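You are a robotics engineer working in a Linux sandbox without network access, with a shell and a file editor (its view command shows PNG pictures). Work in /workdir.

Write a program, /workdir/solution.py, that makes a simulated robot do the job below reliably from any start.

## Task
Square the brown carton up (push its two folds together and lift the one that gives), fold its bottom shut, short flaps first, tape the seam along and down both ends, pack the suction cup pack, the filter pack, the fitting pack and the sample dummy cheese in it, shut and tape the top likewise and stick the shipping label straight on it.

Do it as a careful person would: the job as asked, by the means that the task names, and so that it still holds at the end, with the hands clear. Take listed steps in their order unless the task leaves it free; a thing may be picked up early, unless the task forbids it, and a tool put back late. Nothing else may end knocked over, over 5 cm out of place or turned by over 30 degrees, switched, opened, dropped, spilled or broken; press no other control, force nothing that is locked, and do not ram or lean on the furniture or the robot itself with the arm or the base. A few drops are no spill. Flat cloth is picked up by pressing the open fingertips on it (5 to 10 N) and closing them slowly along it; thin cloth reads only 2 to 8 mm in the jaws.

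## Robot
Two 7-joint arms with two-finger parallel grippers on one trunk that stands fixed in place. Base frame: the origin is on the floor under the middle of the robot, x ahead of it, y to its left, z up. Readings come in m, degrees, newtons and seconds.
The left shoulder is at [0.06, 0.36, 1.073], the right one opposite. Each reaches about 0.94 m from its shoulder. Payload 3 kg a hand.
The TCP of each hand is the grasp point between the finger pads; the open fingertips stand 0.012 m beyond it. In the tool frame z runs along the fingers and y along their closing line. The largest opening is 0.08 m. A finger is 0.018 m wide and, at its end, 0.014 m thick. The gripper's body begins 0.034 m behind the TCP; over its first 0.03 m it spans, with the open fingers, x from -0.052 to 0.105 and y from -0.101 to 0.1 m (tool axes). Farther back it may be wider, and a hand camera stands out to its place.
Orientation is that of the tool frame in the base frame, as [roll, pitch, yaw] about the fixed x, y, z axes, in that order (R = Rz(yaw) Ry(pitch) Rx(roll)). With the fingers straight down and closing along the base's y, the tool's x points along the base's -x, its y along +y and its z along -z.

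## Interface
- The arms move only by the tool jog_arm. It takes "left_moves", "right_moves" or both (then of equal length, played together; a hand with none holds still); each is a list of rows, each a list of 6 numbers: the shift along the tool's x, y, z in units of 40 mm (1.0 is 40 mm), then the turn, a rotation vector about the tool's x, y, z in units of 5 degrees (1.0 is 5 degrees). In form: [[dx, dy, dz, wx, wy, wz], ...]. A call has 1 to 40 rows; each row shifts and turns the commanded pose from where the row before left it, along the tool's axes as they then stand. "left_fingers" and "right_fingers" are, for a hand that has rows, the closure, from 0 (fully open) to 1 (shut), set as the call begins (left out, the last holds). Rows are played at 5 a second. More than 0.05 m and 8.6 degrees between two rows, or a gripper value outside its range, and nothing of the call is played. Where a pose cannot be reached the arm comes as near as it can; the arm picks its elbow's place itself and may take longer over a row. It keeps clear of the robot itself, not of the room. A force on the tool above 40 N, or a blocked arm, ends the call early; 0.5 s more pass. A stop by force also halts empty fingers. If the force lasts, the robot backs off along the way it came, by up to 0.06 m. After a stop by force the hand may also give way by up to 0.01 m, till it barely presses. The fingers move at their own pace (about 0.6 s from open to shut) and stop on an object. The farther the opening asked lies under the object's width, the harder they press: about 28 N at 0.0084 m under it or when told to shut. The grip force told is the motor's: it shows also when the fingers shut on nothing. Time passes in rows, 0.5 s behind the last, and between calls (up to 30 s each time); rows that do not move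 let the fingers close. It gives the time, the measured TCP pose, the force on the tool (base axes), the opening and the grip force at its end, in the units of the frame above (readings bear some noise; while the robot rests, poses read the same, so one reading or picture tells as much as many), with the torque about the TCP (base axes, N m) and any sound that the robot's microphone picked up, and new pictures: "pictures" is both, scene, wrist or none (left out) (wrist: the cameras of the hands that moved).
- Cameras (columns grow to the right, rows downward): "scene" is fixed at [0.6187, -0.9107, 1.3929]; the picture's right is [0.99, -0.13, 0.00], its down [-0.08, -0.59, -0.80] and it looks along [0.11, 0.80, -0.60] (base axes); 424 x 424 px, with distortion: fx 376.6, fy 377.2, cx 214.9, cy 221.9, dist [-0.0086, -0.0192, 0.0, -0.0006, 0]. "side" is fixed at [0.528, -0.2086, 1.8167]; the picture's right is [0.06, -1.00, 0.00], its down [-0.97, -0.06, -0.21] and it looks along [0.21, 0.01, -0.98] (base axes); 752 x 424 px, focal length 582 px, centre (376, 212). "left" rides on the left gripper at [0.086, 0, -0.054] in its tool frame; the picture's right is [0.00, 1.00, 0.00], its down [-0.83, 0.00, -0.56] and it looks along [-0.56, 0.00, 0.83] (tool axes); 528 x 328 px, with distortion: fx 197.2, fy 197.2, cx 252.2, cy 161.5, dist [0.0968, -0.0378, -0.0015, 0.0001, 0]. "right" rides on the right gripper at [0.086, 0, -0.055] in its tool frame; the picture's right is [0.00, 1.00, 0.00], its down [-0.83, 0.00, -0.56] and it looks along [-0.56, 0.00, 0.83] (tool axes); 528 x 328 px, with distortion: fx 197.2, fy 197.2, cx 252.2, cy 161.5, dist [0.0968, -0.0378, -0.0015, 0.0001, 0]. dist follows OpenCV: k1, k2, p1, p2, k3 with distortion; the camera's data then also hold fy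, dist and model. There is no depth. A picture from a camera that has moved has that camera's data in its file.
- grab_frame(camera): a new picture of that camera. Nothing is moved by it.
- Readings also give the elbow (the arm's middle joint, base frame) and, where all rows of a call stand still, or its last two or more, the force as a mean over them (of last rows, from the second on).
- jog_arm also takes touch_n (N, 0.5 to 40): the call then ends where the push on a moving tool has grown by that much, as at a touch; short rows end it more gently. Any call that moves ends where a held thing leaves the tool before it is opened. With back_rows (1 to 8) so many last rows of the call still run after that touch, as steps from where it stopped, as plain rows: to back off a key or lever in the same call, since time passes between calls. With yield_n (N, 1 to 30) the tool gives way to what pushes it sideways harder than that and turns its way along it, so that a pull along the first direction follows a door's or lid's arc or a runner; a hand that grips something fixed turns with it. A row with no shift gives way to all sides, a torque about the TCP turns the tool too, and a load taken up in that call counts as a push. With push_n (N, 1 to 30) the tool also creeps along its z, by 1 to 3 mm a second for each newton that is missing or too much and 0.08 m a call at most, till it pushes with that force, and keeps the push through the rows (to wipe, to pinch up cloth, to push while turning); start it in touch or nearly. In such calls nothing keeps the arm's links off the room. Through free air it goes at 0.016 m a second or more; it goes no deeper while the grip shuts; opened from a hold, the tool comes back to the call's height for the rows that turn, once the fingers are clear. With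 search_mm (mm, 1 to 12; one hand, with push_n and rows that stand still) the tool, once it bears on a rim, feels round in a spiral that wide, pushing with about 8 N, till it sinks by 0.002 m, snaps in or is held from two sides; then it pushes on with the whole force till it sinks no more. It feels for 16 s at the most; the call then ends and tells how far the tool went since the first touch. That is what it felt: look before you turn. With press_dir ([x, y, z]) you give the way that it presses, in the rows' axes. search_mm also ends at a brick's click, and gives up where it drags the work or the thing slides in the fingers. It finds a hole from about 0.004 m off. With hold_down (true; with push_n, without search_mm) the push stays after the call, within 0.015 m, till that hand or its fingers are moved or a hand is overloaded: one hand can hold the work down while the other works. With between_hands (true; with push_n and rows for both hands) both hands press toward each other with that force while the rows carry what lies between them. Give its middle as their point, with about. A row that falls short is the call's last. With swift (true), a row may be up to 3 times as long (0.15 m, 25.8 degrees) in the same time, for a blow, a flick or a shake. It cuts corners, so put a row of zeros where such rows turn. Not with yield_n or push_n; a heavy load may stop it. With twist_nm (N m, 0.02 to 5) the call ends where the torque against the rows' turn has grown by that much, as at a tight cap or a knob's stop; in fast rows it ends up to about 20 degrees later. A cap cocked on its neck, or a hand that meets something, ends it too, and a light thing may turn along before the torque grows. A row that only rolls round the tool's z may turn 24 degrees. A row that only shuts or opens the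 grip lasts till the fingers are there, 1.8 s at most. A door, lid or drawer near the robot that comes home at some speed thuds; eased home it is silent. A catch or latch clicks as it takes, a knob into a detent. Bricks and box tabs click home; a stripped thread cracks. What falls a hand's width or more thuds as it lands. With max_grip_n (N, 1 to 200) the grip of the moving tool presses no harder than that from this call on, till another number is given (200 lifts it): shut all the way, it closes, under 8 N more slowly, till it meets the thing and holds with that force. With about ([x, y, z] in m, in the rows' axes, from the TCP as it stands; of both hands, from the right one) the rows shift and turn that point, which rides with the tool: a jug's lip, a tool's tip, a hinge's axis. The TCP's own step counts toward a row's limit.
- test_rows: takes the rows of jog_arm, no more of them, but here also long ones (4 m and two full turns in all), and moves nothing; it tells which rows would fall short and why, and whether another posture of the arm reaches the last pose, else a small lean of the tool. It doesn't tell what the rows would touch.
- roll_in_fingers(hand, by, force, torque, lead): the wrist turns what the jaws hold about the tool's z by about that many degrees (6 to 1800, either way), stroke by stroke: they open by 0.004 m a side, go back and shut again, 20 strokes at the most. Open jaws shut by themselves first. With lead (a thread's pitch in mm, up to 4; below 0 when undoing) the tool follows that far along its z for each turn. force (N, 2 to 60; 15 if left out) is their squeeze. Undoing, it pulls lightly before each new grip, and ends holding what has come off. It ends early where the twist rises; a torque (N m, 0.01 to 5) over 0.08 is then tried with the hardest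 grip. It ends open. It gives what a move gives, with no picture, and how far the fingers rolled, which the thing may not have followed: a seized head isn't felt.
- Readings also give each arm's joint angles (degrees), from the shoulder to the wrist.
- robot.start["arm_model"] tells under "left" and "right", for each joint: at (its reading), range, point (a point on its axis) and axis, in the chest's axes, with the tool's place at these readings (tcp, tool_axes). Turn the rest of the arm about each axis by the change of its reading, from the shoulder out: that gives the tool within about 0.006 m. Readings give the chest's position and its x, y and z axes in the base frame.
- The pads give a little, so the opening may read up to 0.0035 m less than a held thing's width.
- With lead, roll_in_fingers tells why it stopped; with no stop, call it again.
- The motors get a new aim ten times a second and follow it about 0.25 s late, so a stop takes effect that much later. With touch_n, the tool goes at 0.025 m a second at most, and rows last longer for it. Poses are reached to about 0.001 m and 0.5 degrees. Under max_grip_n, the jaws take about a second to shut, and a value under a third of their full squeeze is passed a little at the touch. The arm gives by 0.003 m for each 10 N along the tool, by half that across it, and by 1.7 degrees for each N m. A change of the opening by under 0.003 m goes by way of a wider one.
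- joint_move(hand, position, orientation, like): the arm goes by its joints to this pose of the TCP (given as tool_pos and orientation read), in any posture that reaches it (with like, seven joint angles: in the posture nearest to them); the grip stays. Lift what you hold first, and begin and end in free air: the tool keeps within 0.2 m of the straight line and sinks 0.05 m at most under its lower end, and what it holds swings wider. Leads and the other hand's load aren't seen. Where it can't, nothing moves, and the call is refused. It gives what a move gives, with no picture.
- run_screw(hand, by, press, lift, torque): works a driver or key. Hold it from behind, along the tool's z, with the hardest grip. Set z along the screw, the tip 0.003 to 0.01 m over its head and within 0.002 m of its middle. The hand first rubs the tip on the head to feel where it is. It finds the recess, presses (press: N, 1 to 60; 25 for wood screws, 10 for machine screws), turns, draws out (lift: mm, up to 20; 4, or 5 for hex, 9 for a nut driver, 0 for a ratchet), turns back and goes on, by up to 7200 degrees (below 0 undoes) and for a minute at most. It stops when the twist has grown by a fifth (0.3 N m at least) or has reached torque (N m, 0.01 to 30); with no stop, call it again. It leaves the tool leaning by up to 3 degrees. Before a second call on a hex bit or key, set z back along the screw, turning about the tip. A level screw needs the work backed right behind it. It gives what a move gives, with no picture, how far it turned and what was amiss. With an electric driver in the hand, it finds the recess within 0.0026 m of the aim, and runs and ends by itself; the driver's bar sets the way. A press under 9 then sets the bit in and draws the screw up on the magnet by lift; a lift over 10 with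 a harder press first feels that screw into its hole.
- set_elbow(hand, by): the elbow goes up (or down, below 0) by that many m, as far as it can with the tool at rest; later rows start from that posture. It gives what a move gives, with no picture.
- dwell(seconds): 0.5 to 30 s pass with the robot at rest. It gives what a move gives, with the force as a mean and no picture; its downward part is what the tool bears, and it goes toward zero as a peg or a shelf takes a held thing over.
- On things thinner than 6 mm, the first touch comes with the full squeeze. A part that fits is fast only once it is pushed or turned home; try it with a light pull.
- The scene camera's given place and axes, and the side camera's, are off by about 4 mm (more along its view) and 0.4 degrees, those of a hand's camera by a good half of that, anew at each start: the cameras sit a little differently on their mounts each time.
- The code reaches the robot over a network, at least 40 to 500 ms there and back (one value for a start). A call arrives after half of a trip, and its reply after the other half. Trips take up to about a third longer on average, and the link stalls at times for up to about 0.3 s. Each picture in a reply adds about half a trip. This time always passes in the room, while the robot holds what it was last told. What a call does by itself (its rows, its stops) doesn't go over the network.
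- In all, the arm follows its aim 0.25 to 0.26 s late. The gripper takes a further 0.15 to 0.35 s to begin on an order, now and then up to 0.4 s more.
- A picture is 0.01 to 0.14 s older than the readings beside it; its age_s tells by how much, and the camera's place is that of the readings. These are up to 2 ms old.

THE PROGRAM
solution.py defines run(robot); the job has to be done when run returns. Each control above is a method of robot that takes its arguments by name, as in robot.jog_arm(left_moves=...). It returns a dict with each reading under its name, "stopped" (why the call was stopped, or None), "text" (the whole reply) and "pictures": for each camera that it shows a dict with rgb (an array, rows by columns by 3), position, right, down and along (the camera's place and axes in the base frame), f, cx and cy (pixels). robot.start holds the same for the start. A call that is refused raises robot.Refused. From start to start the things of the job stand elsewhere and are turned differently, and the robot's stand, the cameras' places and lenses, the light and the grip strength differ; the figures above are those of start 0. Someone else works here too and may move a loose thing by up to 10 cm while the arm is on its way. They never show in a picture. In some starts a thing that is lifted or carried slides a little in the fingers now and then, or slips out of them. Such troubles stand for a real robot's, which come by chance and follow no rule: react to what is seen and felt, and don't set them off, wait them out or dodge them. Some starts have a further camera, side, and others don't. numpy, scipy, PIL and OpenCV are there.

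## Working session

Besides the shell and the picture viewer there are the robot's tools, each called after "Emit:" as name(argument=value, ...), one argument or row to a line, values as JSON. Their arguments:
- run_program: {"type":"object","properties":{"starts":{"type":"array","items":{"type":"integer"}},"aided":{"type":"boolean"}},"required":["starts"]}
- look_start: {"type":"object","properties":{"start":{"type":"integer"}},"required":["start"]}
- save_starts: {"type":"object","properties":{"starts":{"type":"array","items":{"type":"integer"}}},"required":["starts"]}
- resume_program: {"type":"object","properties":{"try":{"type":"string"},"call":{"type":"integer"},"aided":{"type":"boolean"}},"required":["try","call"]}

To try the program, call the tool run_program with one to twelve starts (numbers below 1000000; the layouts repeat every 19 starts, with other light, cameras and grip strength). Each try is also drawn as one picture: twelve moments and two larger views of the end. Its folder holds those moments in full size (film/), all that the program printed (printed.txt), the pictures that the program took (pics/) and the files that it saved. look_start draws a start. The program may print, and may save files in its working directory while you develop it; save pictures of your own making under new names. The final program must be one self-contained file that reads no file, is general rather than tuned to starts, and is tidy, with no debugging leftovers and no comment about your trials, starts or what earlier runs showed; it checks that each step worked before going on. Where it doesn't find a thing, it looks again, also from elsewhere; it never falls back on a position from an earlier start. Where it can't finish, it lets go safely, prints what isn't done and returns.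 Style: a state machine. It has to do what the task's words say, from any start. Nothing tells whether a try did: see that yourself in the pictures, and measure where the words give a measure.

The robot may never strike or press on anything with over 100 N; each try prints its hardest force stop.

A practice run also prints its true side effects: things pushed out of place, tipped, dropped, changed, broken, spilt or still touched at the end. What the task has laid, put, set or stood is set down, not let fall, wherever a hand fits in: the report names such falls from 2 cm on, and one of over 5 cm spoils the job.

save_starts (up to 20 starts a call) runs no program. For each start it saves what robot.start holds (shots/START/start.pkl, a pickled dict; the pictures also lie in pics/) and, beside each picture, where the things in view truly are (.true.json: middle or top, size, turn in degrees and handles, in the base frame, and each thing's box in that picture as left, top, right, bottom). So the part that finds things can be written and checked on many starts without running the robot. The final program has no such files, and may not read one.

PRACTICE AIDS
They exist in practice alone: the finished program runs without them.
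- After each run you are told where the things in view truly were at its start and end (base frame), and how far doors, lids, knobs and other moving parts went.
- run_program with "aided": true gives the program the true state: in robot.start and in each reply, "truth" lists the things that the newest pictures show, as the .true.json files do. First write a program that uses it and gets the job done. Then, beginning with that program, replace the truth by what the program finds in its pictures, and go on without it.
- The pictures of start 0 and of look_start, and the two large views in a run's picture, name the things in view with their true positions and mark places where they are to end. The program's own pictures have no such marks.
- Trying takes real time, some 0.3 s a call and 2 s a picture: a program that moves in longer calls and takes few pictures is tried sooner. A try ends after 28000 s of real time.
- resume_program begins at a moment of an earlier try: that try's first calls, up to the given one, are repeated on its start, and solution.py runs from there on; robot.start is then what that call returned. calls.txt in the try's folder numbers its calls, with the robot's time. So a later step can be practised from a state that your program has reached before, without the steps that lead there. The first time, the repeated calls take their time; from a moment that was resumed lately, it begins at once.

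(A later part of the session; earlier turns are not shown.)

```bash
cd /workdir && cat src/p6_job.py
```

```text
# ---------------------------------------------------------------- poses at the carton and with the tape gun
# A standing carton is a Place at the height of its long flaps' hinges, heading along its seam.

def resting(hand, beside=-0.2):
    """Where an idle hand waits while the other one works at y = beside."""
    out = max(0.18 if hand == "left" else 0.6, SIDE[hand] * beside + 0.38)
    return pointing(np.array([0.66, SIDE[hand] * out, 1.07]), X, 105)


def on_flap(hinge, inward, fold, r, way, dip, face=1):
    """Fingertips on a flap's outer (1) or inner (-1) face, r from its hinge, when it is folded in by fold."""
    normal = face * (Z * sin(fold) - inward * cos(fold))
    pose = pointing(hinge + r * (inward * sin(fold) + Z * cos(fold)), way, dip)
    return pose.shifted(normal * (0.002 + 0.009 * abs(normal @ pose.R[:, 0])))


def on_long_flap(box, hand, a, fold, r, dip, face=1):
    inward = -SIDE[hand] * box.across
    return on_flap(box.at(a, SIDE[hand] * 0.076), inward, fold, r, inward, dip, face)


def long_flap_way(box, hand):
    """The poses in which a hand folds its long flap in from outside."""
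    stages = [(-66, 0.056, 48), (-40, 0.056, 44), (-20, 0.056, 40), (0, 0.056, 38), (20, 0.053, 38),
              (40, 0.052, 38), (60, 0.05, 38), (75, 0.05, 38), (90, 0.05, 38)]
    return [on_long_flap(box, hand, 0.02 if hand == "left" else 0.04, *stage) for stage in stages]


def on_short_flap(box, hand, fold, r):
    """The left hand works on the near short flap and the right one on the far one."""
    inward, dip = SIDE[hand] * box.along, 45 if hand == "left" else 90
    return on_flap(box.at(-SIDE[hand] * 0.103, 0, -0.004), inward, fold, r, box.along, dip)


def on_wall(box, hand, half, dip, roll=0.0):
    """Open fingertips on the middle of a long wall, the carton being rolled about the line between the hands."""
    middle, inward = box.at(0, 0, -0.047), -SIDE[hand] * box.across
    pose = pointing(middle - inward * (half + 0.009 * abs(sin(dip))), inward, dip)
    return pose.turned(rot(box.across, roll), middle)


def on_label(box, hand, a, h):
    """Fingertips over the label's place on the shut carton; the left hand leans to get that far."""
    pose = pointing(box.at(a, LABEL_ASIDE, h), -box.along, 75)
    return pose if hand == "right" else pose.turned(rot(box.along, -25), pose.tip).up(0.005)


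def on_handle(middle, to_head, side, tilt):
    """The hand on the gun's handle, coming from that side of the gun and tilted toward its head."""
    return Pose(middle + 0.026 * to_head, frame(to_head * sin(tilt) - side * cos(tilt), -to_head))


def on_lying_gun(gun, tilt=22):
    return on_handle(gun.at(0, 0, 0.029), gun.along, Z, tilt)


def on_gun(roller, way, lean, tilt, length):
    """The hand that holds the gun's roller at this place, the gun leaning ahead in the way it is drawn."""
    to_head, to_roll = -Z * cos(lean) - way * sin(lean), Z * sin(lean) - way * cos(lean)
    return on_handle(roller - length * to_head + 0.033 * to_roll, to_head, np.cross(to_head, to_roll), tilt)


# ---------------------------------------------------------------- the job

class Job:
    """The state machine. Each state does one step, checks it and returns the next state."""

    TABLE_GUESS = 0.74
    WIDTH, FLOOR = 0.153, 0.008
    GUN_WEIGHT = 4.0
    ROLLER_PUSH = 6.0
    TAPE_LEG = {False: 0.048, True: 0.043}
    RIM = {False: 0.172, True: 0.098}
    # After a setback in a state: the state to go on with, how often, and the hands that let go for it.
    RETRIES = {"survey": ("survey", 1, HANDS), "clear_room": ("clear_room", 6, HANDS),
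               "lay_straight": ("lay_straight", 3, HANDS), "square_up": ("lay_straight", 3, HANDS),
               "true_up": ("true_up", 3, HANDS), "spread_flaps": ("see_again", 3, HANDS),
               "fold_short_flaps": ("see_again", 3, HANDS), "fold_left_flap": ("see_again", 3, HANDS),
               "fold_right_flap": ("fold_right_flap", 3, ["right"]), "hold_flaps": ("hold_flaps", 3, ["left"]),
               "take_gun": ("take_gun", 5, ["right"]), "aim_gun": ("return_gun", 3, []),
               "tape_far_half": ("shift_hold", 2, []), "shift_hold": ("tape_near_half", 2, []),
               "tape_near_half": ("cut_tape", 2, []), "cut_tape": ("cut_tape", 4, []),
               "return_gun": ("return_gun", 4, []), "check_tape": ("hold_flaps", 2, HANDS),
               "turn_over": ("see_again", 2, HANDS), "pack": ("check_packed", 8, HANDS),
               "check_packed": ("check_packed", 2, HANDS), "take_label": ("take_label", 3, HANDS),
               "lay_label": ("take_label", 2, HANDS), "press_label": ("check_label", 1, HANDS),
               "fetch_gun": ("fetch_gun", 6, HANDS)}
    TAPING = ("tape_far_half", "shift_hold", "tape_near_half", "cut_tape")

    def __init__(self, robot):
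        self.robot, self.arms = robot, Arms(robot)
        self.table, self.mount, self.wood = self.TABLE_GUESS, {}, {}
        self.cruise = 1.08
        self.site = self.spot = self.sheet_spot = self.lying = None
        self.box, self.skew, self.flaps, self.upright = None, 0.0, "up", False
        self.gun_home, self.gun_tilt, self.gun_length, self.roller_height = None, 0.0, 0.0, 0.0
        self.load, self.labeller, self.dragged, self.packed = None, None, None, []
        self.tries, self.setbacks = Counter(), Counter()
        self.undone = dict.fromkeys(["square the carton up", "shut and tape its bottom",
                                     *("pack the " + item.name for item in ITEMS),
                                     "shut and tape its top", "stick the label on"])

    def run(self):
        state = self.survey
        while state:
            self.tries[state.__name__] += 1
            try:
                state = state()
            except Exception as setback:
                print(f"{state.__name__}: {setback}")
                state = self.recover(state.__name__)
        print("Not done: " + "; ".join(self.undone) if self.undone else "The job is done.")

    def done(self, step):
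        self.undone.pop(step, None)

    # ------------------------------------------------------------ after a setback

    def recover(self, name):
        """Frees the hands and gives the state to go on with, or None to give up."""
        if name in self.TAPING and not self.holds("right"):
            name = "fetch_gun"
        self.setbacks[name] += 1
        following, limit, hands = self.RETRIES.get(name, (None, 0, HANDS))
        go_on = self.setbacks[name] <= limit
        if not go_on and name in ("take_gun", "return_gun", "fetch_gun") and self.flaps == "taped":
            following, hands, go_on = "check_tape", HANDS, True
        for hand in reversed(hands if go_on else HANDS):
            for step in (self.put_back, self.open_and_rise, self.stand_by):
                try:
                    self.arms.true_up(hand)
                    step(hand)
                except (Setback, self.robot.Refused) as setback:
                    print(f"while letting go: {setback}")
        return getattr(self, following) if go_on else None

    def holds(self, hand):
        return bool(self.load) and self.load.hand == hand and self.arms.width(hand) > 0.6 * self.load.width

    def put_back(self, hand):
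        """Sets down what the hand still holds: where it came from or, if it is the carton, straight below."""
        arms, pose = self.arms, self.arms.aim[hand]
        if self.holds(hand) and self.load.pose is None:
            arms.go(hand, pose.up(-0.05), touch_n=2.5, step=0.004)
        elif self.holds(hand):
            if norm((pose.p - self.load.pose.p)[:2]) > 0.02:
                arms.go(hand, arms.within_reach(hand, pose.up(0.1)))
                self.travel(**{hand: self.load.pose.up(0.04)})
            self.set_down(self.load)
        if self.load and self.load.hand == hand:
            self.load = None

    def open_and_rise(self, hand):
        arms, pose = self.arms, self.arms.aim[hand]
        arms.grip(hand, max(1 - (arms.width(hand) + 0.02) / OPENING, 0), max_grip_n=200)
        if pose.p[2] < self.cruise:
            arms.go(hand, arms.within_reach(hand, pose.shifted(0.015 * Z - 0.04 * pose.R[:, 2])), step=0.015)

    def see_again(self):
        """Looks for the carton anew and takes the work on its flaps up where it broke off."""
        self.see_box()
        return {"up": self.spread_flaps, "taped": self.turn_over}.get(self.flaps, self.fold_short_flaps)

    # ------------------------------------------------------------ moving about and looking

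    def travel(self, lf=None, rf=None, **goals):
        """Takes hands up, across above everything on the table and down to these poses."""
        arms, ways = self.arms, {}
        for hand, goal in goals.items():
            over = [pose.at_height(max(pose.p[2], self.cruise)) for pose in (arms.aim[hand], goal)]
            ways[hand] = [arms.within_reach(hand, pose) for pose in over] + [goal]
        arms.move(**ways, lf=lf, rf=rf, step=0.046, turn=8.1)
        arms.true_up(*goals)

    def stand_by(self, *hands, beside=-0.2):
        """Takes idle hands aside, well clear of work at y = beside, and out of a wound posture."""
        arms, goals = self.arms, {}
        for hand in hands:
            here, rest = arms.aim[hand].p, resting(hand, beside)
            if here[2] < rest.p[2] - 0.01 or SIDE[hand] * (rest.p[1] - here[1]) > 0.02:
                goals[hand] = rest
        stuck = False
        try:
            if goals:
                self.travel(**goals)
        except Setback:
            stuck = True
            if any(arms.pose(hand).p[2] < self.cruise - 0.02 for hand in goals):
                raise
        for hand in hands:
            if arms.wound(hand) or stuck and hand in goals:
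                arms.swing_to(hand, resting(hand, beside))

    def reach_in(self, force=6, **goals):
        """The last bit of an approach, which nothing may stop."""
        stopped = self.arms.move(**goals, touch_n=force, step=0.005)
        if stopped and max(norm(self.arms.pose(hand).p - goal.p) for hand, goal in goals.items()) > 0.004:
            raise Setback("a hand met something on its way in")

    def look(self, hand):
        """A picture from a hand's camera. The first one, with the fingers open, also calibrates it."""
        picture, tool = self.robot.grab_frame(camera=hand)["pictures"][hand], self.arms.pose(hand)
        if hand not in self.mount:
            self.mount[hand] = Shot(picture, tool).find_mount(Shot(self.robot.start["pictures"][hand], tool))
            self.wood[hand] = Shot(picture, tool).wood(self.table)
        return Shot(picture, tool, self.mount[hand]).balance(self.wood[hand])

    def look_from(self, hand, x, y, z=1.07, way=X):
        pose = self.arms.within_reach(hand, pointing(np.array([x, y, z]), way, 105))
        self.travel(**{hand: pose, hand[0] + "f": 0})
        return self.look(hand)

    def search(self, name, find, views, shots=()):
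        """What find sees in these pictures, or else from one of these views (hand, x, y)."""
        found = find(shots) if shots else None
        for hand, x, y in views:
            if found is None:
                self.stand_by(OTHER[hand], beside=y)
                found = find([self.look_from(hand, x, y)])
        if found is None:
            raise Setback(f"the {name} is not to be seen")
        return found

    def on_table(self, x, y):
        return np.array([x, y, self.table])

    def see_item(self, item, shots=()):
        return self.search(item.name, lambda s: item.find(s, self.on_table(0.72, 0.05), (0.22, 0.33)),
                           [("left", 0.66, 0.16), ("left", 0.74, 0.05), ("right", 0.7, -0.1), ("left", 0.6, 0.28),
                            ("right", 0.66, -0.35)], shots)

    def see_sheet(self, shots=()):
        return self.search("flat carton", lambda s: FLAT_CARTON.find(s, self.on_table(0.72, -0.3), (0.16, 0.2)),
                           [("right", 0.66, -0.28), ("right", 0.72, -0.36), ("right", 0.6, -0.2)], shots)

    def see_gun(self):
        """The tape gun, if it lies ready to be taken; else None. The left hand may be holding flaps."""
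        views = [(*self.site.gun.at(0.05)[:2], self.table + 0.24), (0.66, -0.6), (0.72, -0.52), (0.68, -0.72)]
        for view in views:
            gun = find_gun([self.look_from("right", *view)], self.on_table(0.78, -0.58), (0.22, 0.28))
            if gun:
                return gun if self.lies_ready(gun) else None
        return None

    def lies_ready(self, gun):
        clear = self.box.p[1] - max(gun.p[1], gun.at(0.128)[1]) > 0.19
        return clear and abs(wrap(gun.yaw)) < 50 and self.arms.slack("right", on_lying_gun(gun).up(0.11)) > 0

    def see_fallen_gun(self):
        """Looks beside and behind the carton for the gun, and then from nearer. Gives its place and its face."""
        box, shots, found = self.box, [], None
        corners = [box.at(*k) for k in product((-0.112, 0.112), (-0.082, 0.082), (0.006, self.table - box.p[2]))]
        views = [(0.68, -0.58, 1.07, X), (0.78, box.p[1] - 0.12, 1.07, X), (0.8, box.p[1] - 0.1, 1.07, Y),
                 (0.62, box.p[1] - 0.2, 1.07, X), (0.78, box.p[1] + 0.02, 1.07, X)]
        while views:
            shots.append(self.look_from("right", *views.pop(0)))
            shots[-1].hide(corners)
            first_sight, found = not found, find_fallen_gun(shots, self.on_table(0.74, -0.42), (0.26, 0.42))
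            if found and first_sight:
                views = [(*(found[0].at(0.06) + 0.02 * X)[:2], 1.05, X)]
        if not found:
            raise Setback("the tape gun is not to be seen")
        return found

    def see_label(self, shots=()):
        return self.search("label", lambda s: LABEL.find(s, self.on_table(0.88, 0.05), (0.13, 0.25)),
                           [("left", 0.74, 0.1), ("right", 0.74, -0.1), ("left", 0.74, 0.22)], shots)

    def locate_box(self, shot):
        """Takes the standing carton's place from this picture, looking farther afield if it isn't plain nearby."""
        for reach, least in ((0.03 if self.flaps == "up" else 0.018, 0.46), (0.11, 0.4)):
            box, skew = find_box(shot, self.box, self.skew, self.flaps, reach)
            if box.score > least:
                self.box, self.skew = box, skew
                return True
        return False

    def see_box(self, way=X):
        """Looks down at the standing carton and gives the picture."""
        self.stand_by("left", beside=self.box.p[1])
        for aside, above in ((0.0, 0.17), (-0.05, 0.22)):
            shot = self.look_from("right", *self.box.at(0, aside, above), way)
            if self.locate_box(shot):
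                return shot
        raise Setback("the carton is not to be seen")

    # ------------------------------------------------------------ making room

    def survey(self):
        arms = self.arms
        arms.move(**{hand: arms.aim[hand].at_height(self.cruise) for hand in HANDS}, lf=0, rf=0)
        for hand in reversed(HANDS):
< truncated lines 295-786 >
..."Lays the tape gun down where it was found, and looks whether it lies there."""
        arms, home = self.arms, self.gun_home
        arms.true_up("right")
        if self.holds("right"):
            rest, here, way = self.load.pose, arms.aim["right"], []
            if here.p[1] > self.box.p[1] - 0.12:
                low, high = self.gun_beside(0.0)
                here, way = low, [arms.within_reach("right", here.at_height(max(here.p[2], high.p[2]))), high, low]
            arms.go("right", way + self.swing_gun(here, rest.up(0.09)), step=0.03, turn=7)
            arms.go("right", rest.up(-0.006), touch_n=10, step=0.005)
            if arms.pose("right").p[2] - rest.p[2] > 0.02:
                raise Setback("the tape gun doesn't come down on the table")
            arms.grip("right", 0.3)
            arms.go("right", arms.aim["right"].up(0.1), step=0.025)
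        self.load, self.site.gun = None, home
        gun = self.see_gun()
        if gun is None:
            return self.fetch_gun
        self.site.gun = gun
        astray = norm(gun.at(0.1) - home.at(0.1)) > 0.035 or abs(gun.yaw - home.yaw) > 20
        if not astray:
            self.done("put the tape gun back")
        if self.flaps != "taped" or astray and self.tries["take_gun"] < 8:
            return self.take_gun
        return self.check_tape

    def fetch_gun(self):
        """Looks for a tape gun that has fallen, and takes one step toward having it lie ready."""
        site = self.site
        if self.tries["fetch_gun"] > 14:
            raise Setback("the tape gun doesn't come to lie ready")
        if self.arms.aim["left"].p[2] < self.cruise - 0.02:
            self.open_and_rise("left")
        self.flaps, site.gun = "taped" if self.flaps == "taped" else "ajar", None
        self.see_box()
        gun, face = self.see_fallen_gun()
        if face > 0 and self.lies_ready(gun):
            site.gun = gun
            return self.take_gun if self.flaps == "taped" else self.fold_right_flap
        solids = site.loose() + [block(self.box, (-0.11, 0.11), (-0.08, 0.08), self.box.p[2] + 0.03)]
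        goal = self.on_table(max(0.72, site.edge + 0.16), self.box.p[1] - 0.36)
        turn = norm(gun.at(0.09) - goal) < 0.13 and site.gun_turn(gun, face, goal, solids)
        if turn:
            self.turn_gun(gun, *turn)
        else:
            self.slide_gun(*site.gun_slide(gun, face, goal, solids))
        return self.fetch_gun

    def slide_gun(self, grip, way):
        """Comes in over the way along which the gun is to slide, presses on its head and draws it out."""
        arms = self.arms
        self.travel(right=way[-1].up(0.1), rf=grip.closure)
        arms.go("right", [arms.within_reach("right", pose.up(0.09)) for pose in way[::-1]], step=0.02)
        if not arms.go("right", grip.pose.up(-0.025), touch_n=3, step=0.005):
            raise Setback("the tape gun's head is not to be felt")
        arms.press("right", 10)
        arms.press("right", 10, to=[pose.at_height(arms.aim["right"].p[2]) for pose in way[1:]], step=0.012)
        arms.go("right", arms.within_reach("right", arms.aim["right"].up(0.09)), step=0.02)

    def turn_gun(self, gun, grip, goal, end):
        """Lets the gun hang from a light pinch, turns it and lays it down over its head, with its hub up."""
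        arms = self.arms
        self.travel(right=arms.within_reach("right", grip.pose.up(0.09)), rf=grip.closure)
        self.reach_in(right=grip.pose)
        self.load = grip._replace(pose=None)
        arms.go("right", [grip.pose] * 7, 1, max_grip_n=14)
        way = [Pose(gun.at(0.08, 0, 0.33), frame(-Z, grip.pose.R[:, 0])), Pose(goal.at(0.11, 0, 0.33), end.R)]
        arms.go("right", [arms.within_reach("right", pose) for pose in way], step=0.02, turn=6)
        if not arms.go("right", arms.aim["right"].up(-0.08), touch_n=2, step=0.004):
            raise Setback("the tape gun doesn't hang from the fingers")
        arc = [arms.aim["right"].shifted(-0.28 * (sin(k) * goal.along + (1 - cos(k)) * Z)) for k in (10, 20, 30)]
        arms.press("right", 2, to=arc, step=0.008)
        arms.go("right", [arc[-1].shifted(-0.06 * (goal.along + Z)), end.up(0.03)], step=0.012)
        arms.go("right", end.up(-0.004), touch_n=6, step=0.004)
        arms.grip("right", grip.closure, max_grip_n=200)
        self.load = None
        arms.go("right", arms.aim["right"].up(0.1), step=0.025)

    def check_tape(self):
        """Looks at the seam from above and at both ends."""
        arms = self.arms
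        contrasts = list(tape_contrast(self.see_box(), self.box, [(a, 0.002) for a in np.linspace(-0.095, 0.095, 11)]))
        for end in (-1, 1):
            view = pointing(self.box.at(0.095 * end, 0, 0.04), -end * self.box.along, 90)
            arms.go("right", [arms.within_reach("right", view.up(0.04)), view])
            contrasts += list(tape_contrast(self.look("right"), self.box, [(0.108 * end, -h) for h in (0.009, 0.028)]))
            arms.go("right", arms.within_reach("right", view.up(0.06)))
        if min(contrasts) < 0.2:
            raise Setback("tape is missing from the seam or from an end")
        self.done("shut and tape its top" if self.upright else "shut and tape its bottom")
        return self.take_label if self.upright else self.turn_over

    def turn_over(self):
        """Lifts the carton between both hands, turns it end over end and sets it on its taped bottom."""
        arms, box = self.arms, self.box

        def both(half, dip, roll=0.0, lift=0.0, homeward=0.0):
            place = Place(box.p + homeward * at_height(self.spot.p - box.p, 0), (1 - homeward) * box.yaw)
            return [on_wall(place, hand, half, dip, roll).up(lift) for hand in HANDS]

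        left, right = both(0.097, 40)
        self.travel(left=left, right=right, lf=0, rf=0)
        if not arms.move(*both(0.07, 40), touch_n=5, step=0.004):
            raise Setback("the carton is not between the hands")
        spans = [SIDE[hand] * (arms.pose(hand).p - pose.p) @ box.across for hand, pose in zip(HANDS, both(0, 40))]
        half = np.mean(spans) - 0.0025
        if abs(half - 0.0765) > 0.005:
            raise Setback("the hands are not on the carton's walls")
        drop = self.RIM[False] - self.RIM[True] - 0.004
        way = [both(half, 40)] * 2 + [both(half, 40 - 40 * f, 0, 0.1 * f) for f in np.linspace(0.1, 1, 10)]
        way += [both(half, 0, roll, 0.1, roll / 180) for roll in range(15, 181, 15)]
        way += [both(half, -32 * f, 180, 0.1 - (0.085 + drop) * f, 1) for f in np.linspace(0.1, 1, 10)]
        arms.move(*zip(*way), step=0.02, turn=6)
        if (arms.force("left") - arms.force("right")) @ box.across < 2.5:
            raise Setback("the carton has slipped from between the hands")
        arms.move(*both(half, -32, 180, -drop - 0.012, 1), touch_n=2, step=0.003)
        self.flaps, self.skew, self.upright = "up", 0.0, True
        arms.move(*([arms.aim[hand].shifted(SIDE[hand] * d * Y) for d in (0.02, 0.04)] for hand in HANDS))
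        self.cruise = self.table + 0.24
        self.box = Place(self.spot.at(0, 0, self.RIM[True]), 0.0)
        self.stand_by(*HANDS)
        return self.see_again

    # ------------------------------------------------------------ packing

    def berth(self, item):
        """Where an item is to stand in the carton: on the floor, else on the pile that it fills best or the lowest."""
        floor, options = self.table + self.FLOOR, []
        for end in (1, -1):
            place = Place(self.box.at(end * 0.037), self.box.yaw + 90 * (1 - end))
            rim = footprint(place, *item.spans) + item.aside * place.along
            under = [solid for solid in self.packed if solid.place.outside(rim, solid.half).min() < -0.002]
            base, cost = max(under, key=lambda solid: solid.top, default=None), 0
            if base:
                spare = self.box.p[2] - 0.0155 - base.top - item.size[2]
                cost = (spare if spare > 0 else 1 - spare) + 0.5 * (base.place.outside(place.p, base.half) > 0)
            options.append((cost, Place(at_height(place.p, base.top if base else floor), place.yaw)))
        return min(options, key=lambda option: option[0])[1]

    def pack(self):
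        """Brings the next item within the right hand's reach or, once it is, sets it into the carton."""
        arms, site, box = self.arms, self.site, self.box
        if not site.items:
            return self.fold_short_flaps
        if self.tries["pack"] > 30:
            raise Setback("packing makes no headway")
        item, solids = next(iter(site.items)), site.open_box(box)
        grip = site.packing_grip(item, box)
        if grip is None:
            move = site.carry(item, box, solids, solids, True) or site.slide(item, solids, solids)
            if move is None:
                site.items[item] = self.see_item(item)
                raise Setback(f"no hand can get at the {item.name}")
            self.shift_item(item, *move, solids)
            return self.pack
        grip = self.hover(item, grip)
        if grip is None:
            return self.pack
        self.pick(grip)
        berth = self.berth(item)
        pose = pointing(berth.at(0, 0, item.size[2] - item.depth), berth.along, 90)
        self.travel(right=pose.at_height(box.p[2] + 0.125))
        self.check_grip()
        arms.go("right", pose.at_height(box.p[2] + 0.085))
        stacked = berth.p[2] > self.table + 0.02
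        arms.go("right", pose.up(-0.003), touch_n=16 if stacked else 24, step=0.005)
        if arms.pose("right").p[2] - pose.p[2] > (0.012 if stacked else 0.032):
            raise Setback(f"the {item.name} doesn't go down into the carton")
        arms.grip("right", 1 - (grip.width + 0.012) / OPENING)
        self.load = None
        arms.go("right", pose.at_height(box.p[2] + 0.1), step=0.025)
        return self.check_packed

    def check_packed(self):
        """Looks whether the item whose turn it is lies in the carton, and notes the room that it takes there."""
        item = next(iter(self.site.items))
        berth = self.berth(item)
        shot = self.see_box(berth.along)
        floor = at_height(self.box.p, self.table + self.FLOOR)
        place = item.find([shot], at_height(floor, berth.p[2]), (0.085, 0.06)) or item.find([shot], floor, (0.085, 0.06))
        if place or item.glimpsed(shot, level_grid(floor + 0.04 * Z, (0.095, 0.065), 0.003)):
            place = place or berth
            self.packed.append(Solid(place, item.half, place.p[2] + item.size[2]))
            del self.site.items[item]
            self.done("pack the " + item.name)
        return self.pack

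    # ------------------------------------------------------------ the label

    def take_label(self):
        arms, site = self.arms, self.site
        hand, moved = site.label_plan(self.box, 0.018 if self.tries["take_label"] == 1 else 0.004)
        if norm(moved.p - self.box.p) > 0.01:
            self.push_aside(moved)
            return self.take_label
        old = site.label
        self.stand_by(OTHER[hand], beside=old.p[1])
        site.label = self.see_label([self.look_from(hand, old.p[0] - 0.06, old.p[1], self.table + 0.22)])
        if norm(site.label.p - old.p) > 0.02 and self.tries["take_label"] < 8:
            return self.take_label
        grip, way = site.label_grip(hand), site.label.along
        self.travel(**{hand: grip.shifted(-0.035 * way), hand[0] + "f": 0.5})
        self.reach_in(**{hand: grip}, force=4)
        arms.go(hand, [grip] * 6, 1)
        arms.go(hand, grip.shifted(0.07 * Z - 0.04 * way), step=0.006)
        self.labeller = hand
        return self.lay_label

    def push_aside(self, goal):
        self.stand_by("left", beside=goal.p[1])
        self.travel(right=on_wall(self.box, "right", 0.095, 45), rf=0)
        self.arms.go("right", on_wall(goal, "right", 0.075, 45), step=0.008)
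        self.arms.go("right", on_wall(goal, "right", 0.1, 45))
        self.box = goal
        self.see_box()

    def lay_label(self):
        """One hand lays the label's free end on the carton, and the other one's camera sees that it is straight."""
        arms, box, hand = self.arms, self.box, self.labeller
        presser, goal = OTHER[hand], box.at(0.031, LABEL_ASIDE)
        view = on_label(box, presser, 0.07, 0.065)
        lay = Pose(box.at(-0.052, LABEL_ASIDE, 0.036), frame(box.along - Z, SIDE[hand] * box.across))
        self.stand_by(presser, beside=box.p[1])
        self.travel(**{hand: lay.up(0.03)})
        arms.go(hand, lay, step=0.008)
        self.travel(**{presser: arms.within_reach(presser, view), presser[0] + "f": 0})
        for _ in range(3):
            end = LABEL_END.find([self.look(presser)], goal, (0.04, 0.04))
            if end is None:
                shot = self.look_from(presser, *self.site.label.at(-0.08)[:2], self.table + 0.24)
                if LABEL.find([shot], self.site.label.p, (0.03, 0.03)):
                    raise Setback("the label has stayed on its feeder")
                self.travel(**{presser: arms.within_reach(presser, view)})
            if end is None or abs(end.yaw - box.yaw) < 3.5 and norm(end.p - goal) < 0.007:
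                break
            better = lay.turned(rot(Z, box.yaw - end.yaw), end.p).shifted(goal - end.p)
            arms.go(hand, [lay.up(0.025), better.up(0.025), better], step=0.008, turn=4)
            lay = better
        return self.press_label

    def press_label(self):
        """The free hand presses the label's end on, the other one lets go, and the rest is pressed on."""
        arms, box, hand = self.arms, self.box, self.labeller
        presser, lay = OTHER[hand], arms.aim[hand]
        dab = partial(on_label, box, presser)
        arms.go(presser, dab(0.042, 0.025), 0.6 if hand == "left" else 0.95, step=0.015)
        if not arms.go(presser, dab(0.042, -0.01), touch_n=6, step=0.004):
            raise Setback("the carton's top is not to be felt")
        arms.press(presser, 8, rows=5, hold_down=True)
        arms.grip(hand, 0.85)
        arms.go(hand, lay.shifted(-0.04 * box.along), step=0.005)
        arms.go(hand, lay.shifted(-0.05 * box.along + 0.03 * Z + 0.25 * SIDE[hand] * box.across))
        self.stand_by(hand, beside=box.p[1])
        arms.true_up(presser)
        for a in (0.042, 0, -0.04):
            arms.go(presser, [arms.aim[presser].at_height(box.p[2] + 0.04), dab(a, 0.014)], step=0.015)
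            arms.go(presser, dab(a, -0.01), touch_n=8, step=0.003)
        arms.go(presser, arms.aim[presser].up(0.03), step=0.01)
        return self.check_label

    def check_label(self):
        shot = self.see_box()
        self.stand_by(*HANDS, beside=self.box.p[1])
        label = STUCK_LABEL.find([shot], self.box.p, (0.08, 0.06))
        if not label or abs(label.yaw - self.box.yaw) > 6:
            raise Setback("the label is not to be seen straight on the carton")
        self.done("stick the label on")
        return None


def run(robot):
    Job(robot).run()
```

```bash
cd /workdir && sed -n 295,560p src/p6_job.py
```

```text
            arms.swing_to(hand, resting(hand))
        right, left = self.look("right"), self.look("left")
        middle = self.look_from("right", 0.66, -0.25)
        self.feel_table(self.see_sheet([middle]))
        items = {item: self.see_item(item, [left, middle]) for item in ITEMS}
        gun = self.search("tape gun", lambda shots: find_gun(shots, self.on_table(0.78, -0.6), (0.2, 0.24)),
                          [("right", 0.72, -0.52), ("right", 0.68, -0.72)], [right])
        self.site = Site(arms, self.table, [left, middle, right], items, self.see_sheet([middle]), gun,
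                         self.see_label([left, middle]))
        self.spot, self.sheet_spot = self.site.work_spot(), self.site.squaring_spot()
        self.cruise = self.table + 0.2
        return self.clear_room

    def feel_table(self, sheet):
        """Finds the table's height by touching the flat carton."""
        pose = pointing(sheet.at(0, 0, 0.013), sheet.across, 90)
        self.travel(right=self.arms.within_reach("right", pose.up(0.03)))
        if not self.arms.go("right", self.arms.aim["right"].up(-0.06), touch_n=3, step=0.005):
            raise Setback("the table is not to be felt")
        self.table = self.arms.pose("right").tip[2] - 0.013
        self.arms.go("right", self.arms.aim["right"].up(0.1))

    def clear_room(self):
        """Moves one item that is in the way of the carton, or that the carton would shut in."""
        site = self.site
        sweep = [block(place, (-0.19, 0.19), (-0.134, 0.134), 2) for place in site.slide_route(self.sheet_spot)[1:]]
        zone = site.work_zone(self.spot, self.sheet_spot) + sweep
        in_way = [item for item, place in site.items.items()
                  if min(solid.gap(footprint(place, *item.spans)).min() for solid in zone) < -0.004]
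        shut_in = [item for item in ITEMS
                   if item not in in_way and self.tries[item.name] < 2 and site.shut_in(item, self.spot)]
        plans = (lambda item: site.carry(item, self.spot, zone + site.sheet(), site.sheet(), False),
                 lambda item: site.slide(item, site.sheet(), site.sheet(), item in in_way))
        for plan in plans if self.tries["clear_room"] < 16 else ():
            for item in in_way + shut_in:
                move = plan(item)
                if move:
                    self.shift_item(item, *move, site.sheet())
                    return self.clear_room
        if in_way:
            raise Setback(f"the {in_way[0].name} can't be moved out of the way")
        return self.lay_straight

    def hover(self, item, grip):
        """Looks at an item from just above a grip. Gives the grip put right, or None if the item has moved."""
        hand, old, size = grip.hand, self.site.items[item], item.size
        self.stand_by(OTHER[hand], beside=grip.pose.p[1])
        self.travel(**{hand: grip.pose.up(0.09), hand[0] + "f": 0})
        new = self.site.items[item] = item.find([self.look(hand)], old.p, (0.13, 0.13)) or self.see_item(item)
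        if norm(new.p - old.p) > 0.012 or abs(wrap(new.yaw - old.yaw, 180)) > 10 or item.size != size:
            return None
        return grip.moved(old, new)

    def pick(self, grip):
        arms, hand = self.arms, grip.hand
        self.travel_down(hand, grip.pose, grip.closure)
        self.reach_in(**{hand: grip.pose})
        self.load = grip
        arms.grip(hand, 1)
        self.check_grip()
        arms.go(hand, grip.pose.up(LIFT), step=0.015)
        self.check_grip()

    def travel_down(self, hand, pose, closure):
        self.arms.go(hand, [self.arms.within_reach(hand, pose.up(0.09)), pose.up(0.032)], closure, step=0.015)

    def check_grip(self):
        hand, _, width = self.load
        if not -0.006 < self.arms.width(hand) - width < 0.004:
            raise Setback(f"the {hand} hand's jaws read {self.arms.width(hand):.3f} m instead of {width:.3f} m")

    def set_down(self, grip):
        """Lowers the load till the table bears it, and lets go."""
        self.arms.go(grip.hand, grip.pose.up(-0.008), touch_n=3, step=0.004)
        self.arms.grip(grip.hand, grip.closure)
        self.load = None

    def shift_item(self, item, grip, goal, solids):
        """Carries or slides an item to a new place and looks where it has come to lie."""
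        arms, hand = self.arms, grip.hand
        end = grip.moved(self.site.items[item], goal)
        self.stand_by(OTHER[hand], beside=end.pose.p[1])
        grip = self.hover(item, grip)
        if grip is None:
            return
        if grip.width:
            low = self.site.low_way(item, grip, goal, solids)
            self.pick(grip)
            if low:
                arms.go(hand, [end.pose.up(LIFT), end.pose.up(0.016)], step=0.025)
            else:
                self.travel(**{hand: end.pose.up(0.016)})
            self.load = end
            self.check_grip()
            self.set_down(end)
        else:
            self.travel_down(hand, grip.pose.up(-0.02), grip.closure)
            if not arms.go(hand, grip.pose.up(-0.025), touch_n=2, step=0.004):
                raise Setback(f"the {item.name} is not to be felt")
            arms.press(hand, 5)
            arms.press(hand, 5, to=arms.aim[hand].shifted(goal.p - self.site.items[item].p), step=0.006)
        self.tries[item.name] += 1
        self.site.items[item] = goal
        arms.go(hand, arms.within_reach(hand, arms.aim[hand].up(0.09)), step=0.02)
        arms.grip(hand, 0)
        self.site.items[item] = item.find([self.look(hand)], goal.p, (0.13, 0.13)) or self.see_item(item)

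    # ------------------------------------------------------------ squaring the carton up

    def lay_straight(self):
        """Slides the flat carton under the fingertips to where both hands get at its folds."""
        arms, site, goal = self.arms, self.site, self.sheet_spot
        self.stand_by("left")
        sheet = site.carton = self.see_sheet([self.look_from("right", *site.carton.p[:2], self.table + 0.23)])
        if norm(sheet.p - goal.p) < 0.014 and abs(sheet.yaw - goal.yaw) < min(2.5 + 0.5 * self.tries["lay_straight"], 6):
            return self.square_up
        if self.tries["lay_straight"] > 12:
            raise Setback("the flat carton doesn't come to lie straight")
        # The fingers slip on the card, so they turn ahead of it by as much as it lagged the last time.
        followed = np.clip((sheet.yaw - self.dragged[0]) / self.dragged[1], 0.35, 0.9) if self.dragged else 0.9
        turn = (goal.yaw - sheet.yaw) / followed
        self.dragged = (sheet.yaw, turn) if abs(turn) > 4 else None
        pose = pointing(sheet.at(0, 0, 0.013), sheet.across, 90)
        self.travel(right=pose.up(0.012))
        if not arms.go("right", pose.up(-0.008), touch_n=3, step=0.004):
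            raise Setback("the flat carton is not to be felt")
        arms.press("right", 10)
        pose = arms.aim["right"]
        way = [pose.turned(rot(Z, (place.yaw - sheet.yaw) / followed), sheet.p).shifted(place.p - sheet.p)
               for place in site.slide_route(goal)]
        arms.press("right", 10, to=way, step=0.01, turn=2.5)
        arms.go("right", arms.aim["right"].up(0.05))
        site.carton = goal
        return self.lay_straight

    def square_up(self):
        """Pushes the two folds together and lifts the right one, till the carton lies open on its front wall."""
        arms, sheet = self.arms, self.site.carton
        u = sheet.along

        def axes(lean):
            return pointing(sheet.p, u, 90 - lean).R

        left, right = Pose(sheet.at(-0.196, 0, 0.015), axes(0)), Pose(sheet.at(0.202, 0, 0.017), axes(-20))
        self.travel(left=left.up(0.025), right=right.up(0.025), lf=0.4, rf=0.4)
        self.reach_in(left=left, right=right)
        arms.press("right", 9, rows=14, toward=-u)
        left, right = arms.pose("left"), arms.pose("right")
        if abs((right.p - left.p) @ u - 0.3805) > 0.008:
            raise Setback("the fingers are not at the carton's folds")
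        fold = at_height(left.p + 0.0095 * u, self.table + 0.005)
        offsets = left.R.T @ (left.p - fold), right.R.T @ (right.p - fold - 0.36 * u)

        def both(shear, lift, left_lean, right_lean, shift):
            """The carton opened by shear, standing on its lowest fold with its front wall raised by lift."""
            low = fold + (0.21 + shift) * u
            ends = low + 0.21 * (Z * sin(lift) - u * cos(lift)), low + 0.15 * (u * cos(shear - lift) + Z * sin(shear - lift))
            squeeze = 0.0015 * unit(ends[1] - ends[0])
            return [Pose(end + side * squeeze + axes(lean) @ offset, axes(lean))
                    for end, side, lean, offset in zip(ends, (1, -1), (left_lean, -right_lean), offsets)]

        opening = [(10, 0, 0, 20), (20, 0, 0, 16), (30, 0, 0, 12), (40, 2, 3, 10), (50, 10, 10, 10), (60, 18, 16, 12),
                   (75, 28, 22, 15), (90, 35, 28, 18), (105, 38, 34, 18), (118, 40, 40, 18)]
        easing = [(105, 38, 36, 15), (95, 30, 32, 12), (86, 21, 29, 12), (78, 13, 27, 12), (72, 7, 25, 12)]
        steps = [both(*row, 0.001 * max(row[0] - 40, 0)) for row in opening] + [both(*row, 0.078) for row in easing]
        for part in (steps[:5], steps[5:]):
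            arms.move(*zip(*part), step=0.008, turn=3)
            if part[0] is steps[0] and (arms.force("right") - arms.force("left")) @ u < 3:
                raise Setback("the carton has slipped from between the hands")
        left, right = steps[-1]
        arms.move(left=left.shifted(-0.012 * u), right=right.shifted(0.025 * u), step=0.004)
        self.cruise = self.table + 0.25
        self.lying = Place(at_height(fold + 0.183 * u, self.table), sheet.yaw)
        return self.stand_up

    def stand_up(self):
        """Takes the opened carton by its upper bottom flap and stands it on its top flaps."""
        arms, lying = self.arms, self.lying
        u, v = lying.along, lying.across
        grip = Pose(lying.at(0.002, -0.107, 0.138), rot(Z, -22) @ frame(v, -u))
        self.travel(right=resting("right"), left=grip.shifted(-0.05 * v), lf=0.3)
        self.reach_in(left=grip)
        self.load = Grip("left", None, 0.003)
        arms.grip("left", 1)
        self.check_card("left")
        end = self.spot.at(-0.034, 0.068)
        way = [grip.up(0.015)]
        for f in np.linspace(0.1, 1, 10):
            tip, turn = 90 * min(f / 0.7, 1), max(f - 0.3, 0) / 0.7
            middle = grip.p + f * (end - grip.p)
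            height = self.table + 0.231 * sin(tip) + 0.137 * cos(tip) + 0.015
            way.append(Pose(at_height(middle, height), rot(Z, -turn * lying.yaw) @ rot(-u, tip) @ grip.R))
        arms.go("left", way, step=0.015, turn=4)
        self.check_card("left")
        arms.go("left", way[-1].up(-0.022), touch_n=2.5, step=0.003)
        arms.grip("left", 0.5)
        self.load = None
        arms.go("left", arms.aim["left"].shifted(-0.05 * arms.aim["left"].R[:, 2]))
        self.cruise = self.table + 0.31
        self.box, self.skew = Place(self.spot.at(0.015, 0, self.RIM[False]), 0.0), -27.0
        return self.true_up

    def check_card(self, hand):
        if not 0.0015 < self.arms.width(hand) < 0.0065:
            raise Setback(f"the {hand} hand doesn't hold a flap")

    def true_up(self):
        """Pinches both long flaps and shears the standing carton till it stays square, at its spot."""
        arms, spot = self.arms, self.spot
        self.see_box()
        box, shear = self.box, self.skew
        if abs(shear) < 3.5 and norm((box.p - spot.p)[:2]) < 0.012 and abs(box.yaw) < 4:
            self.done("square the carton up")
            return self.spread_flaps
        if self.tries["true_up"] > 7:
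            raise Setback("the carton doesn't stay square")

        def pinches(place, skew, lift=0.0):
            half = self.WIDTH / 2 * heading(place.yaw + 90 + skew)
            left = pointing(place.at(-0.076, 0, 0.05 + lift) + half, place.along, 66)
            return left, pointing(place.at(0.08, 0, 0.05 + lift) - half, -place.along, 92)

        def sheared(skew, lift=0.005):
            return pinches(Place(at_height(spot.p, box.p[2]) - self.WIDTH / 2 * max(sin(skew), 0) * X, 0.0), skew, lift)

        left, right = pinches(box, shear)
        self.travel(left=arms.within_reach("left", left.up(0.045)), right=right.up(0.045), lf=0.55, rf=0.55)
        self.reach_in(left=left, right=right, force=3)
        arms.move(left=[left] * 4, right=[right] * 4, lf=1, rf=1)
        for hand in HANDS:
            self.check_card(hand)
        beyond = 44 if shear < -9 else np.clip(-3 * shear, -12, 16) if abs(shear) > 3 else 0
        arms.move(*zip(pinches(box, shear, 0.005), *map(sheared, np.linspace(shear, beyond, 9))), step=0.01, turn=3)
        arms.wait(12)
        arms.move(*zip(*map(sheared, np.linspace(beyond, 1, 7)), sheared(1, -0.001)), step=0.01, turn=3)
        arms.move(*([pose] * 4 for pose in sheared(1, -0.001)), lf=0.65, rf=0.65)
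        arms.move(*(arms.within_reach(hand, pose) for hand, pose in zip(HANDS, sheared(1, 0.05))), step=0.015)
        self.box, self.skew = Place(at_height(spot.p, box.p[2]), 0.0), 0.0
        return self.true_up

    # ------------------------------------------------------------ shutting the flaps

    def spread_flaps(self):
        """Bends both long flaps outward, out of the way of the hands."""
        arms, box = self.arms, self.box
        stages = ((20, 60), (-10, 62), (-40, 66), (-65, 72), (-90, 80), (-112, 85))
        left, right = ([on_long_flap(box, hand, -0.015, fold, 0.058, dip, -1) for fold, dip in stages] for hand in HANDS)
        self.travel(left=arms.within_reach("left", left[0].up(0.035)), right=right[0].up(0.035), lf=0.4, rf=0.4)
        self.reach_in(left=left[0], right=right[0], force=8)
        arms.move(left, right, step=0.01)
        if min(arms.force(hand)[2] for hand in HANDS) < 2:
            raise Setback("a long flap was missed")
        self.flaps = "spread"
        arms.move(left=arms.within_reach("left", left[-1].up(0.08)), right=right[-1].up(0.08), step=0.02)
        return self.pack if self.upright else self.fold_short_flaps

    def fold_short_flaps(self):
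        """Folds both short flaps in, as far beyond level as there is room for, so that they stay down."""
        arms, box = self.arms, self.box
        stages = [(-15, 0.052), (10, 0.05), (35, 0.045), (60, 0.04), (85, 0.036)]
        stages += [(103, 0.035)] if self.upright else [(105, 0.033), (118, 0.032)]
        left, right = ([on_short_flap(box, hand, *stage) for stage in stages] for hand in HANDS)
        before = left[0].shifted(-0.02 * box.along)
        self.stand_by(*HANDS)
        self.travel(left=before, lf=0.3)
        self.travel(right=right[0].up(0.035), rf=0.3)
```

```bash
cd /workdir && sed -n 560,790p src/p6_job.py
```

```text
        self.travel(right=right[0].up(0.035), rf=0.3)
        self.reach_in(left=left[0], right=right[0], force=4)
        self.flaps = "folding"
        arms.move(left[:5], right[:5], step=0.007, turn=4)
        arms.move(left[5:], right[5:], step=0.005, turn=4, touch_n=10)
        arms.wait(8 if self.upright else 2)
        if min(arms.force(hand)[2] for hand in HANDS) < 1.5:
            raise Setback("a short flap was missed")
        arms.move(left[-2:2:-1], right[-2:2:-1], step=0.012)
        arms.go("right", right[0].up(0.03), step=0.012)
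        self.stand_by("right")
        arms.go("left", before, step=0.012)
        return self.fold_left_flap

    def fold_left_flap(self):
        """The right hand holds both short flaps down while the left hand folds its long flap over them."""
        arms, box = self.arms, self.box
        way = long_flap_way(box, "left")
        holder = pointing(box.at(0, -0.045, -0.009), box.across, 90)
        self.travel(left=way[0].shifted(0.035 * box.across), right=holder.up(0.065), lf=0.7, rf=0)
        stopped = arms.go("right", holder, touch_n=18, step=0.005)
        if arms.pose("right").tip[2] > box.p[2] if stopped else arms.force("right")[2] < 1.5:
            raise Setback("the short flaps are not under the fingers")
        self.fold_down("left", way)
        arms.go("right", holder.up(0.08))
        return self.fold_right_flap

    def fold_right_flap(self):
        arms, box = self.arms, self.box
        way, left = long_flap_way(box, "right"), long_flap_way(box, "left")
        beside = way[0].shifted(-0.035 * box.across)
        arms.go("right", [beside.up(0.08), beside], 0)
        self.fold_down("right", way)
        if self.flaps != "ajar":
            arms.go("left", [*left[-3:3:-1], left[4].up(0.06)], step=0.018)
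        return self.hold_flaps

    def fold_down(self, hand, way):
        self.arms.go(hand, way[:5], 0.7, step=0.012)
        if self.arms.go(hand, way[5:], touch_n=16, step=0.005) or self.arms.force(hand)[2] < 2:
            raise Setback(f"the {hand} flap doesn't fold down")

    def hold_flaps(self):
        """The left hand holds both long flaps down at the near end, which frees the right hand."""
        arms, box = self.arms, self.box
        straddle = pointing(box.at(-0.082, 0, 0.006), box.along, 60)
        arc = ((0.022, 0.085), (0.022, 0.042), (0.014, 0.034), (0.0064, 0.024), (0.0016, 0.012), (0, 0.004))
        way = [straddle.shifted(aside * box.across + above * Z) for aside, above in arc]
        arms.go("left", way[0], 0.3, step=0.025)
        arms.go("left", way[1:], step=0.012)
        arms.press("left", 15, rows=12, hold_down=True)
        if abs(arms.pose("left").tip[2] - box.p[2] - 0.006) > 0.005:
            raise Setback("the long flaps don't go down level")
        self.flaps = "shut"
        view = pointing(box.at(0.04, 0, 0.14), box.across, 105)
        arms.go("right", [arms.aim["right"].shifted(0.05 * Z - 0.03 * box.across), view], 0)
        if not self.locate_box(self.look("right")):
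            raise Setback("the shut carton is not to be seen")
        return self.take_gun

    # ------------------------------------------------------------ taping

    def take_gun(self):
        arms = self.arms
        for _ in range(4):
            old, gun = self.site.gun, self.see_gun()
            if gun is None:
                return self.fetch_gun
            self.site.gun = gun
            if norm(gun.p - old.p) < 0.02:
                break
        self.gun_home = self.gun_home or gun
        self.gun_tilt, self.gun_length = 41.0, 0.235
        grip = on_lying_gun(gun)
        self.travel_down("right", grip, 0.3)
        self.reach_in(right=grip)
        self.load = Grip("right", grip, 0.023)
        arms.grip("right", 1)
        self.check_grip()
        self.undone.setdefault("put the tape gun back")
        arms.go("right", [grip.up(0.03)] + [grip.up(0.11)] * 5, step=0.012)
        arms.true_up("right")
        self.load = self.load._replace(pose=on_lying_gun(self.gun_home, 28))
        self.check_grip()
        return self.return_gun if self.flaps == "taped" else self.aim_gun

    def roller(self, a, h, lean):
        """The right hand's pose with the gun's roller over the seam, a from its middle and h above the rim."""
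        return on_gun(self.box.at(a, 0, h), -self.box.along, lean, self.gun_tilt, self.gun_length)

    def roller_offset(self):
        """The roller's place in the tool's axes."""
        model = self.roller(0, 0, 0)
        return model.R.T @ (self.box.p - model.p)

    def roller_place(self):
        """Where the roller is by the hand's readings: how far along the seam and how far above the rim."""
        hand = self.arms.pose("right")
        offset = hand.p + hand.R @ self.roller_offset() - self.box.p
        return offset @ self.box.along, offset[2]

    def gun_beside(self, a):
        """Two poses of the upright gun to the right of the carton: just above the table and just above the rim."""
        return [self.roller(a, h, 12).shifted(-0.15 * self.box.across) for h in (self.table + 0.06 - self.box.p[2], 0.04)]

    def swing_gun(self, start, goal):
        """Poses that turn the gun from start to goal while its head goes straight and so stays near the table."""
        offset, way = self.roller_offset(), []
        for f in np.linspace(0.125, 1, 8):
            R = self.arms.between("right", start, goal, f).R
            head = (1 - f) * (start.p + start.R @ offset) + f * (goal.p + goal.R @ offset)
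            way.append(self.arms.within_reach("right", Pose(head - R @ offset, R)))
        return way

    def roller_touch(self, a, h, lean, force):
        """Goes toward this place of the roller till it touches, and tells where that is."""
        if not self.arms.go("right", self.roller(a, h, lean), touch_n=force, step=0.003):
            raise Setback("the tape gun's roller has missed the carton")
        return self.roller_place()

    def aim_gun(self):
        """Brings the roller in line with the seam, as the left hand's camera sees it, and against the far end."""
        arms, box, roller = self.arms, self.box, self.roller
        low, high = self.gun_beside(0.07)
        way = [*self.swing_gun(arms.aim["right"], low), high, roller(0.1, 0.04, 12), roller(0.135, 0.03, 12)]
        arms.go("right", way, step=0.03, turn=7)
        for _ in range(4):
            aside = find_roller(self.look("left"), box.at(0.135, 0, 0.03), box.across)
            if aside is None or abs(aside) < 0.0025:
                break
            self.gun_tilt += np.degrees(aside / 0.209)
            arms.go("right", [roller(0.135, 0.03, 12)] * 2, turn=3)
        self.check_grip()
        if aside is None or abs(aside) > 0.005:
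            raise Setback("the tape gun's roller is not to be seen over the seam")
        depth = self.TAPE_LEG[self.upright]
        arms.go("right", [roller(0.135, -0.01, 10), roller(0.133, -depth, 4), roller(0.133, -depth, 4)], step=0.015)
        arms.heard.clear()
        self.box = Place(box.at(self.roller_touch(0.102, -depth, 4, 2)[0] - 0.1205), box.yaw)
        self.roller_height = 0.012
        return self.tape_far_half

    def roll_on_end(self, end, height, first_push, turn=0):
        """Rolls up or down the far (1) or near (-1) end to this height, and gives the roller's place there."""
        arms, box, start = self.arms, self.box, self.arms.aim["right"]
        a, h = self.roller_place()
        roller, inward, shift = box.at(a, 0, h), -end * box.along, np.zeros(3)
        # Under load the gun turns in the jaws, so the hand presses in the way that leaves the roller where it is.
        way = np.cross(box.across, roller - start.p)
        for rolled in (0, 0, 0, 0, 0.25, 0.5, 0.75, 1):
            push = -arms.force("right") @ inward
            if rolled or push < first_push:
                step = np.clip(0.0015 * (self.ROLLER_PUSH - push), -0.008, 0.0035)
                shift += step * (way / (way @ inward) if 1.5 < push < 9 else inward)
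                pose = start.turned(rot(box.across, -turn * rolled), roller).shifted(shift).up(rolled * (height - h))
                arms.go("right", [pose] * 4, step=0.005, turn=2)
        return box.at(a, 0, height)

    def roll(self, stations):
        """Rolls along the seam through these (place, lean), keeping the roller's push steady."""
        for a, lean in stations:
            self.arms.go("right", [self.roller(a, self.roller_height, lean)] * 4, step=0.008, turn=3)
            push = self.arms.force("right")[2] + self.GUN_WEIGHT
            self.roller_height += np.clip((push - 7.5) / 3500, -0.002, 0.002)
            if not self.holds("right"):
                raise Setback("the tape gun has slipped out")

    def tape_runs(self):
        """Whether tape has been heard to unroll since it was last heard to snap."""
        return [sound for sound in self.arms.heard if sound in ("rip", "snap")][-1:] == ["rip"]

    def tape_far_half(self):
        """Draws the tape up the far end, round the edge and along the seam as far as the left hand allows."""
        arms = self.arms
        self.roll_on_end(1, -0.007, 5.3)
        arms.go("right", [self.roller(0.133, -0.007, 12)] * 2, step=0.008, turn=3)
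        arms.true_up("right")
        way = [(0.122, 0.004), (0.118, 0.015), (0.108, 0.02), (0.099, 0.02)]
        arms.go("right", [self.roller(a, h, 12) for a, h in way], step=0.005)
        self.gun_length += (self.roller_touch(0.099, 0.002, 12, 3)[1] - 0.0135) / cos(12)
        self.roll([(0.106, 12), (0.085, 12), (0.06, 12), (0.038, 12)])
        return self.shift_hold

    def shift_hold(self):
        """The left hand makes way for the gun and holds its flap from the side."""
        arms, box = self.arms, self.box
        beside = pointing(box.at(0, 0.058, 0.004), -box.across, 55)
        arms.true_up("left")
        lifted = arms.aim["left"].up(0.04)
        arms.go("left", [lifted, lifted.shifted(0.02 * Z + 0.12 * box.across - 0.03 * box.along),
                         beside.shifted(0.05 * (Z + box.across))])
        arms.true_up("left")
        arms.go("left", beside.up(0.008), step=0.02)
        arms.press("left", 15, hold_down=True)
        return self.tape_near_half

    def tape_near_half(self):
        self.roll([(0.015, 18), (-0.015, 27), (-0.045, 37), (-0.07, 45), (-0.09, 52), (-0.103, 55)])
        return self.cut_tape

    def cut_tape(self):
        """Takes the tape round the near edge and down the near end, and tips the gun till its blade cuts."""
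        arms, box, roller = self.arms, self.box, self.roller
        arc = [roller(-0.109 - 0.017 * sin(k), self.roller_height - 0.01 + 0.017 * cos(k), 55) for k in (20, 55, 90)]
        if arms.go("right", arc + [roller(-0.127, -0.011, 55)], touch_n=12, step=0.005):
            self.roller_height += 0.004
            raise Setback("the tape gun has caught on the carton's edge")
        self.roller_touch(-0.1, -0.011, 55, 2)
        pivot = self.roll_on_end(-1, -self.TAPE_LEG[self.upright], 2.5, 6)
        for turn in (6, 6, 4, 3, 3, 3):
            if self.tape_runs():
                tipped = arms.aim["right"].turned(rot(box.across, turn), pivot)
                arms.press("right", self.ROLLER_PUSH, toward=box.along, to=[tipped] * 3, step=0.006, turn=2)
        arms.go("right", arms.aim["right"].shifted(-0.04 * box.along), step=0.01)
        arms.true_up("right")
        if self.tape_runs():
            arms.go("right", [roller(-0.145, 0.03, 50), roller(-0.112, 0.025, 55)], step=0.012)
            raise Setback("the tape was not heard to snap")
        self.flaps = "taped"
        arms.true_up("left")
        lifted = arms.aim["left"].shifted(0.06 * Z + 0.03 * box.across)
        arms.move(left=[lifted, lifted.shifted(0.06 * Z + 0.12 * box.across)],
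                  right=[roller(-0.155, 0.0, 36), roller(-0.14, 0.06, 26)], step=0.025, turn=6)
        return self.return_gun

    def return_gun(self):
        """Lays the tape gun down where it was found, and looks whether it lies there."""
        arms, home = self.arms, self.gun_home
        arms.true_up("right")
        if self.holds("right"):
            rest, here, way = self.load.pose, arms.aim["right"], []
```

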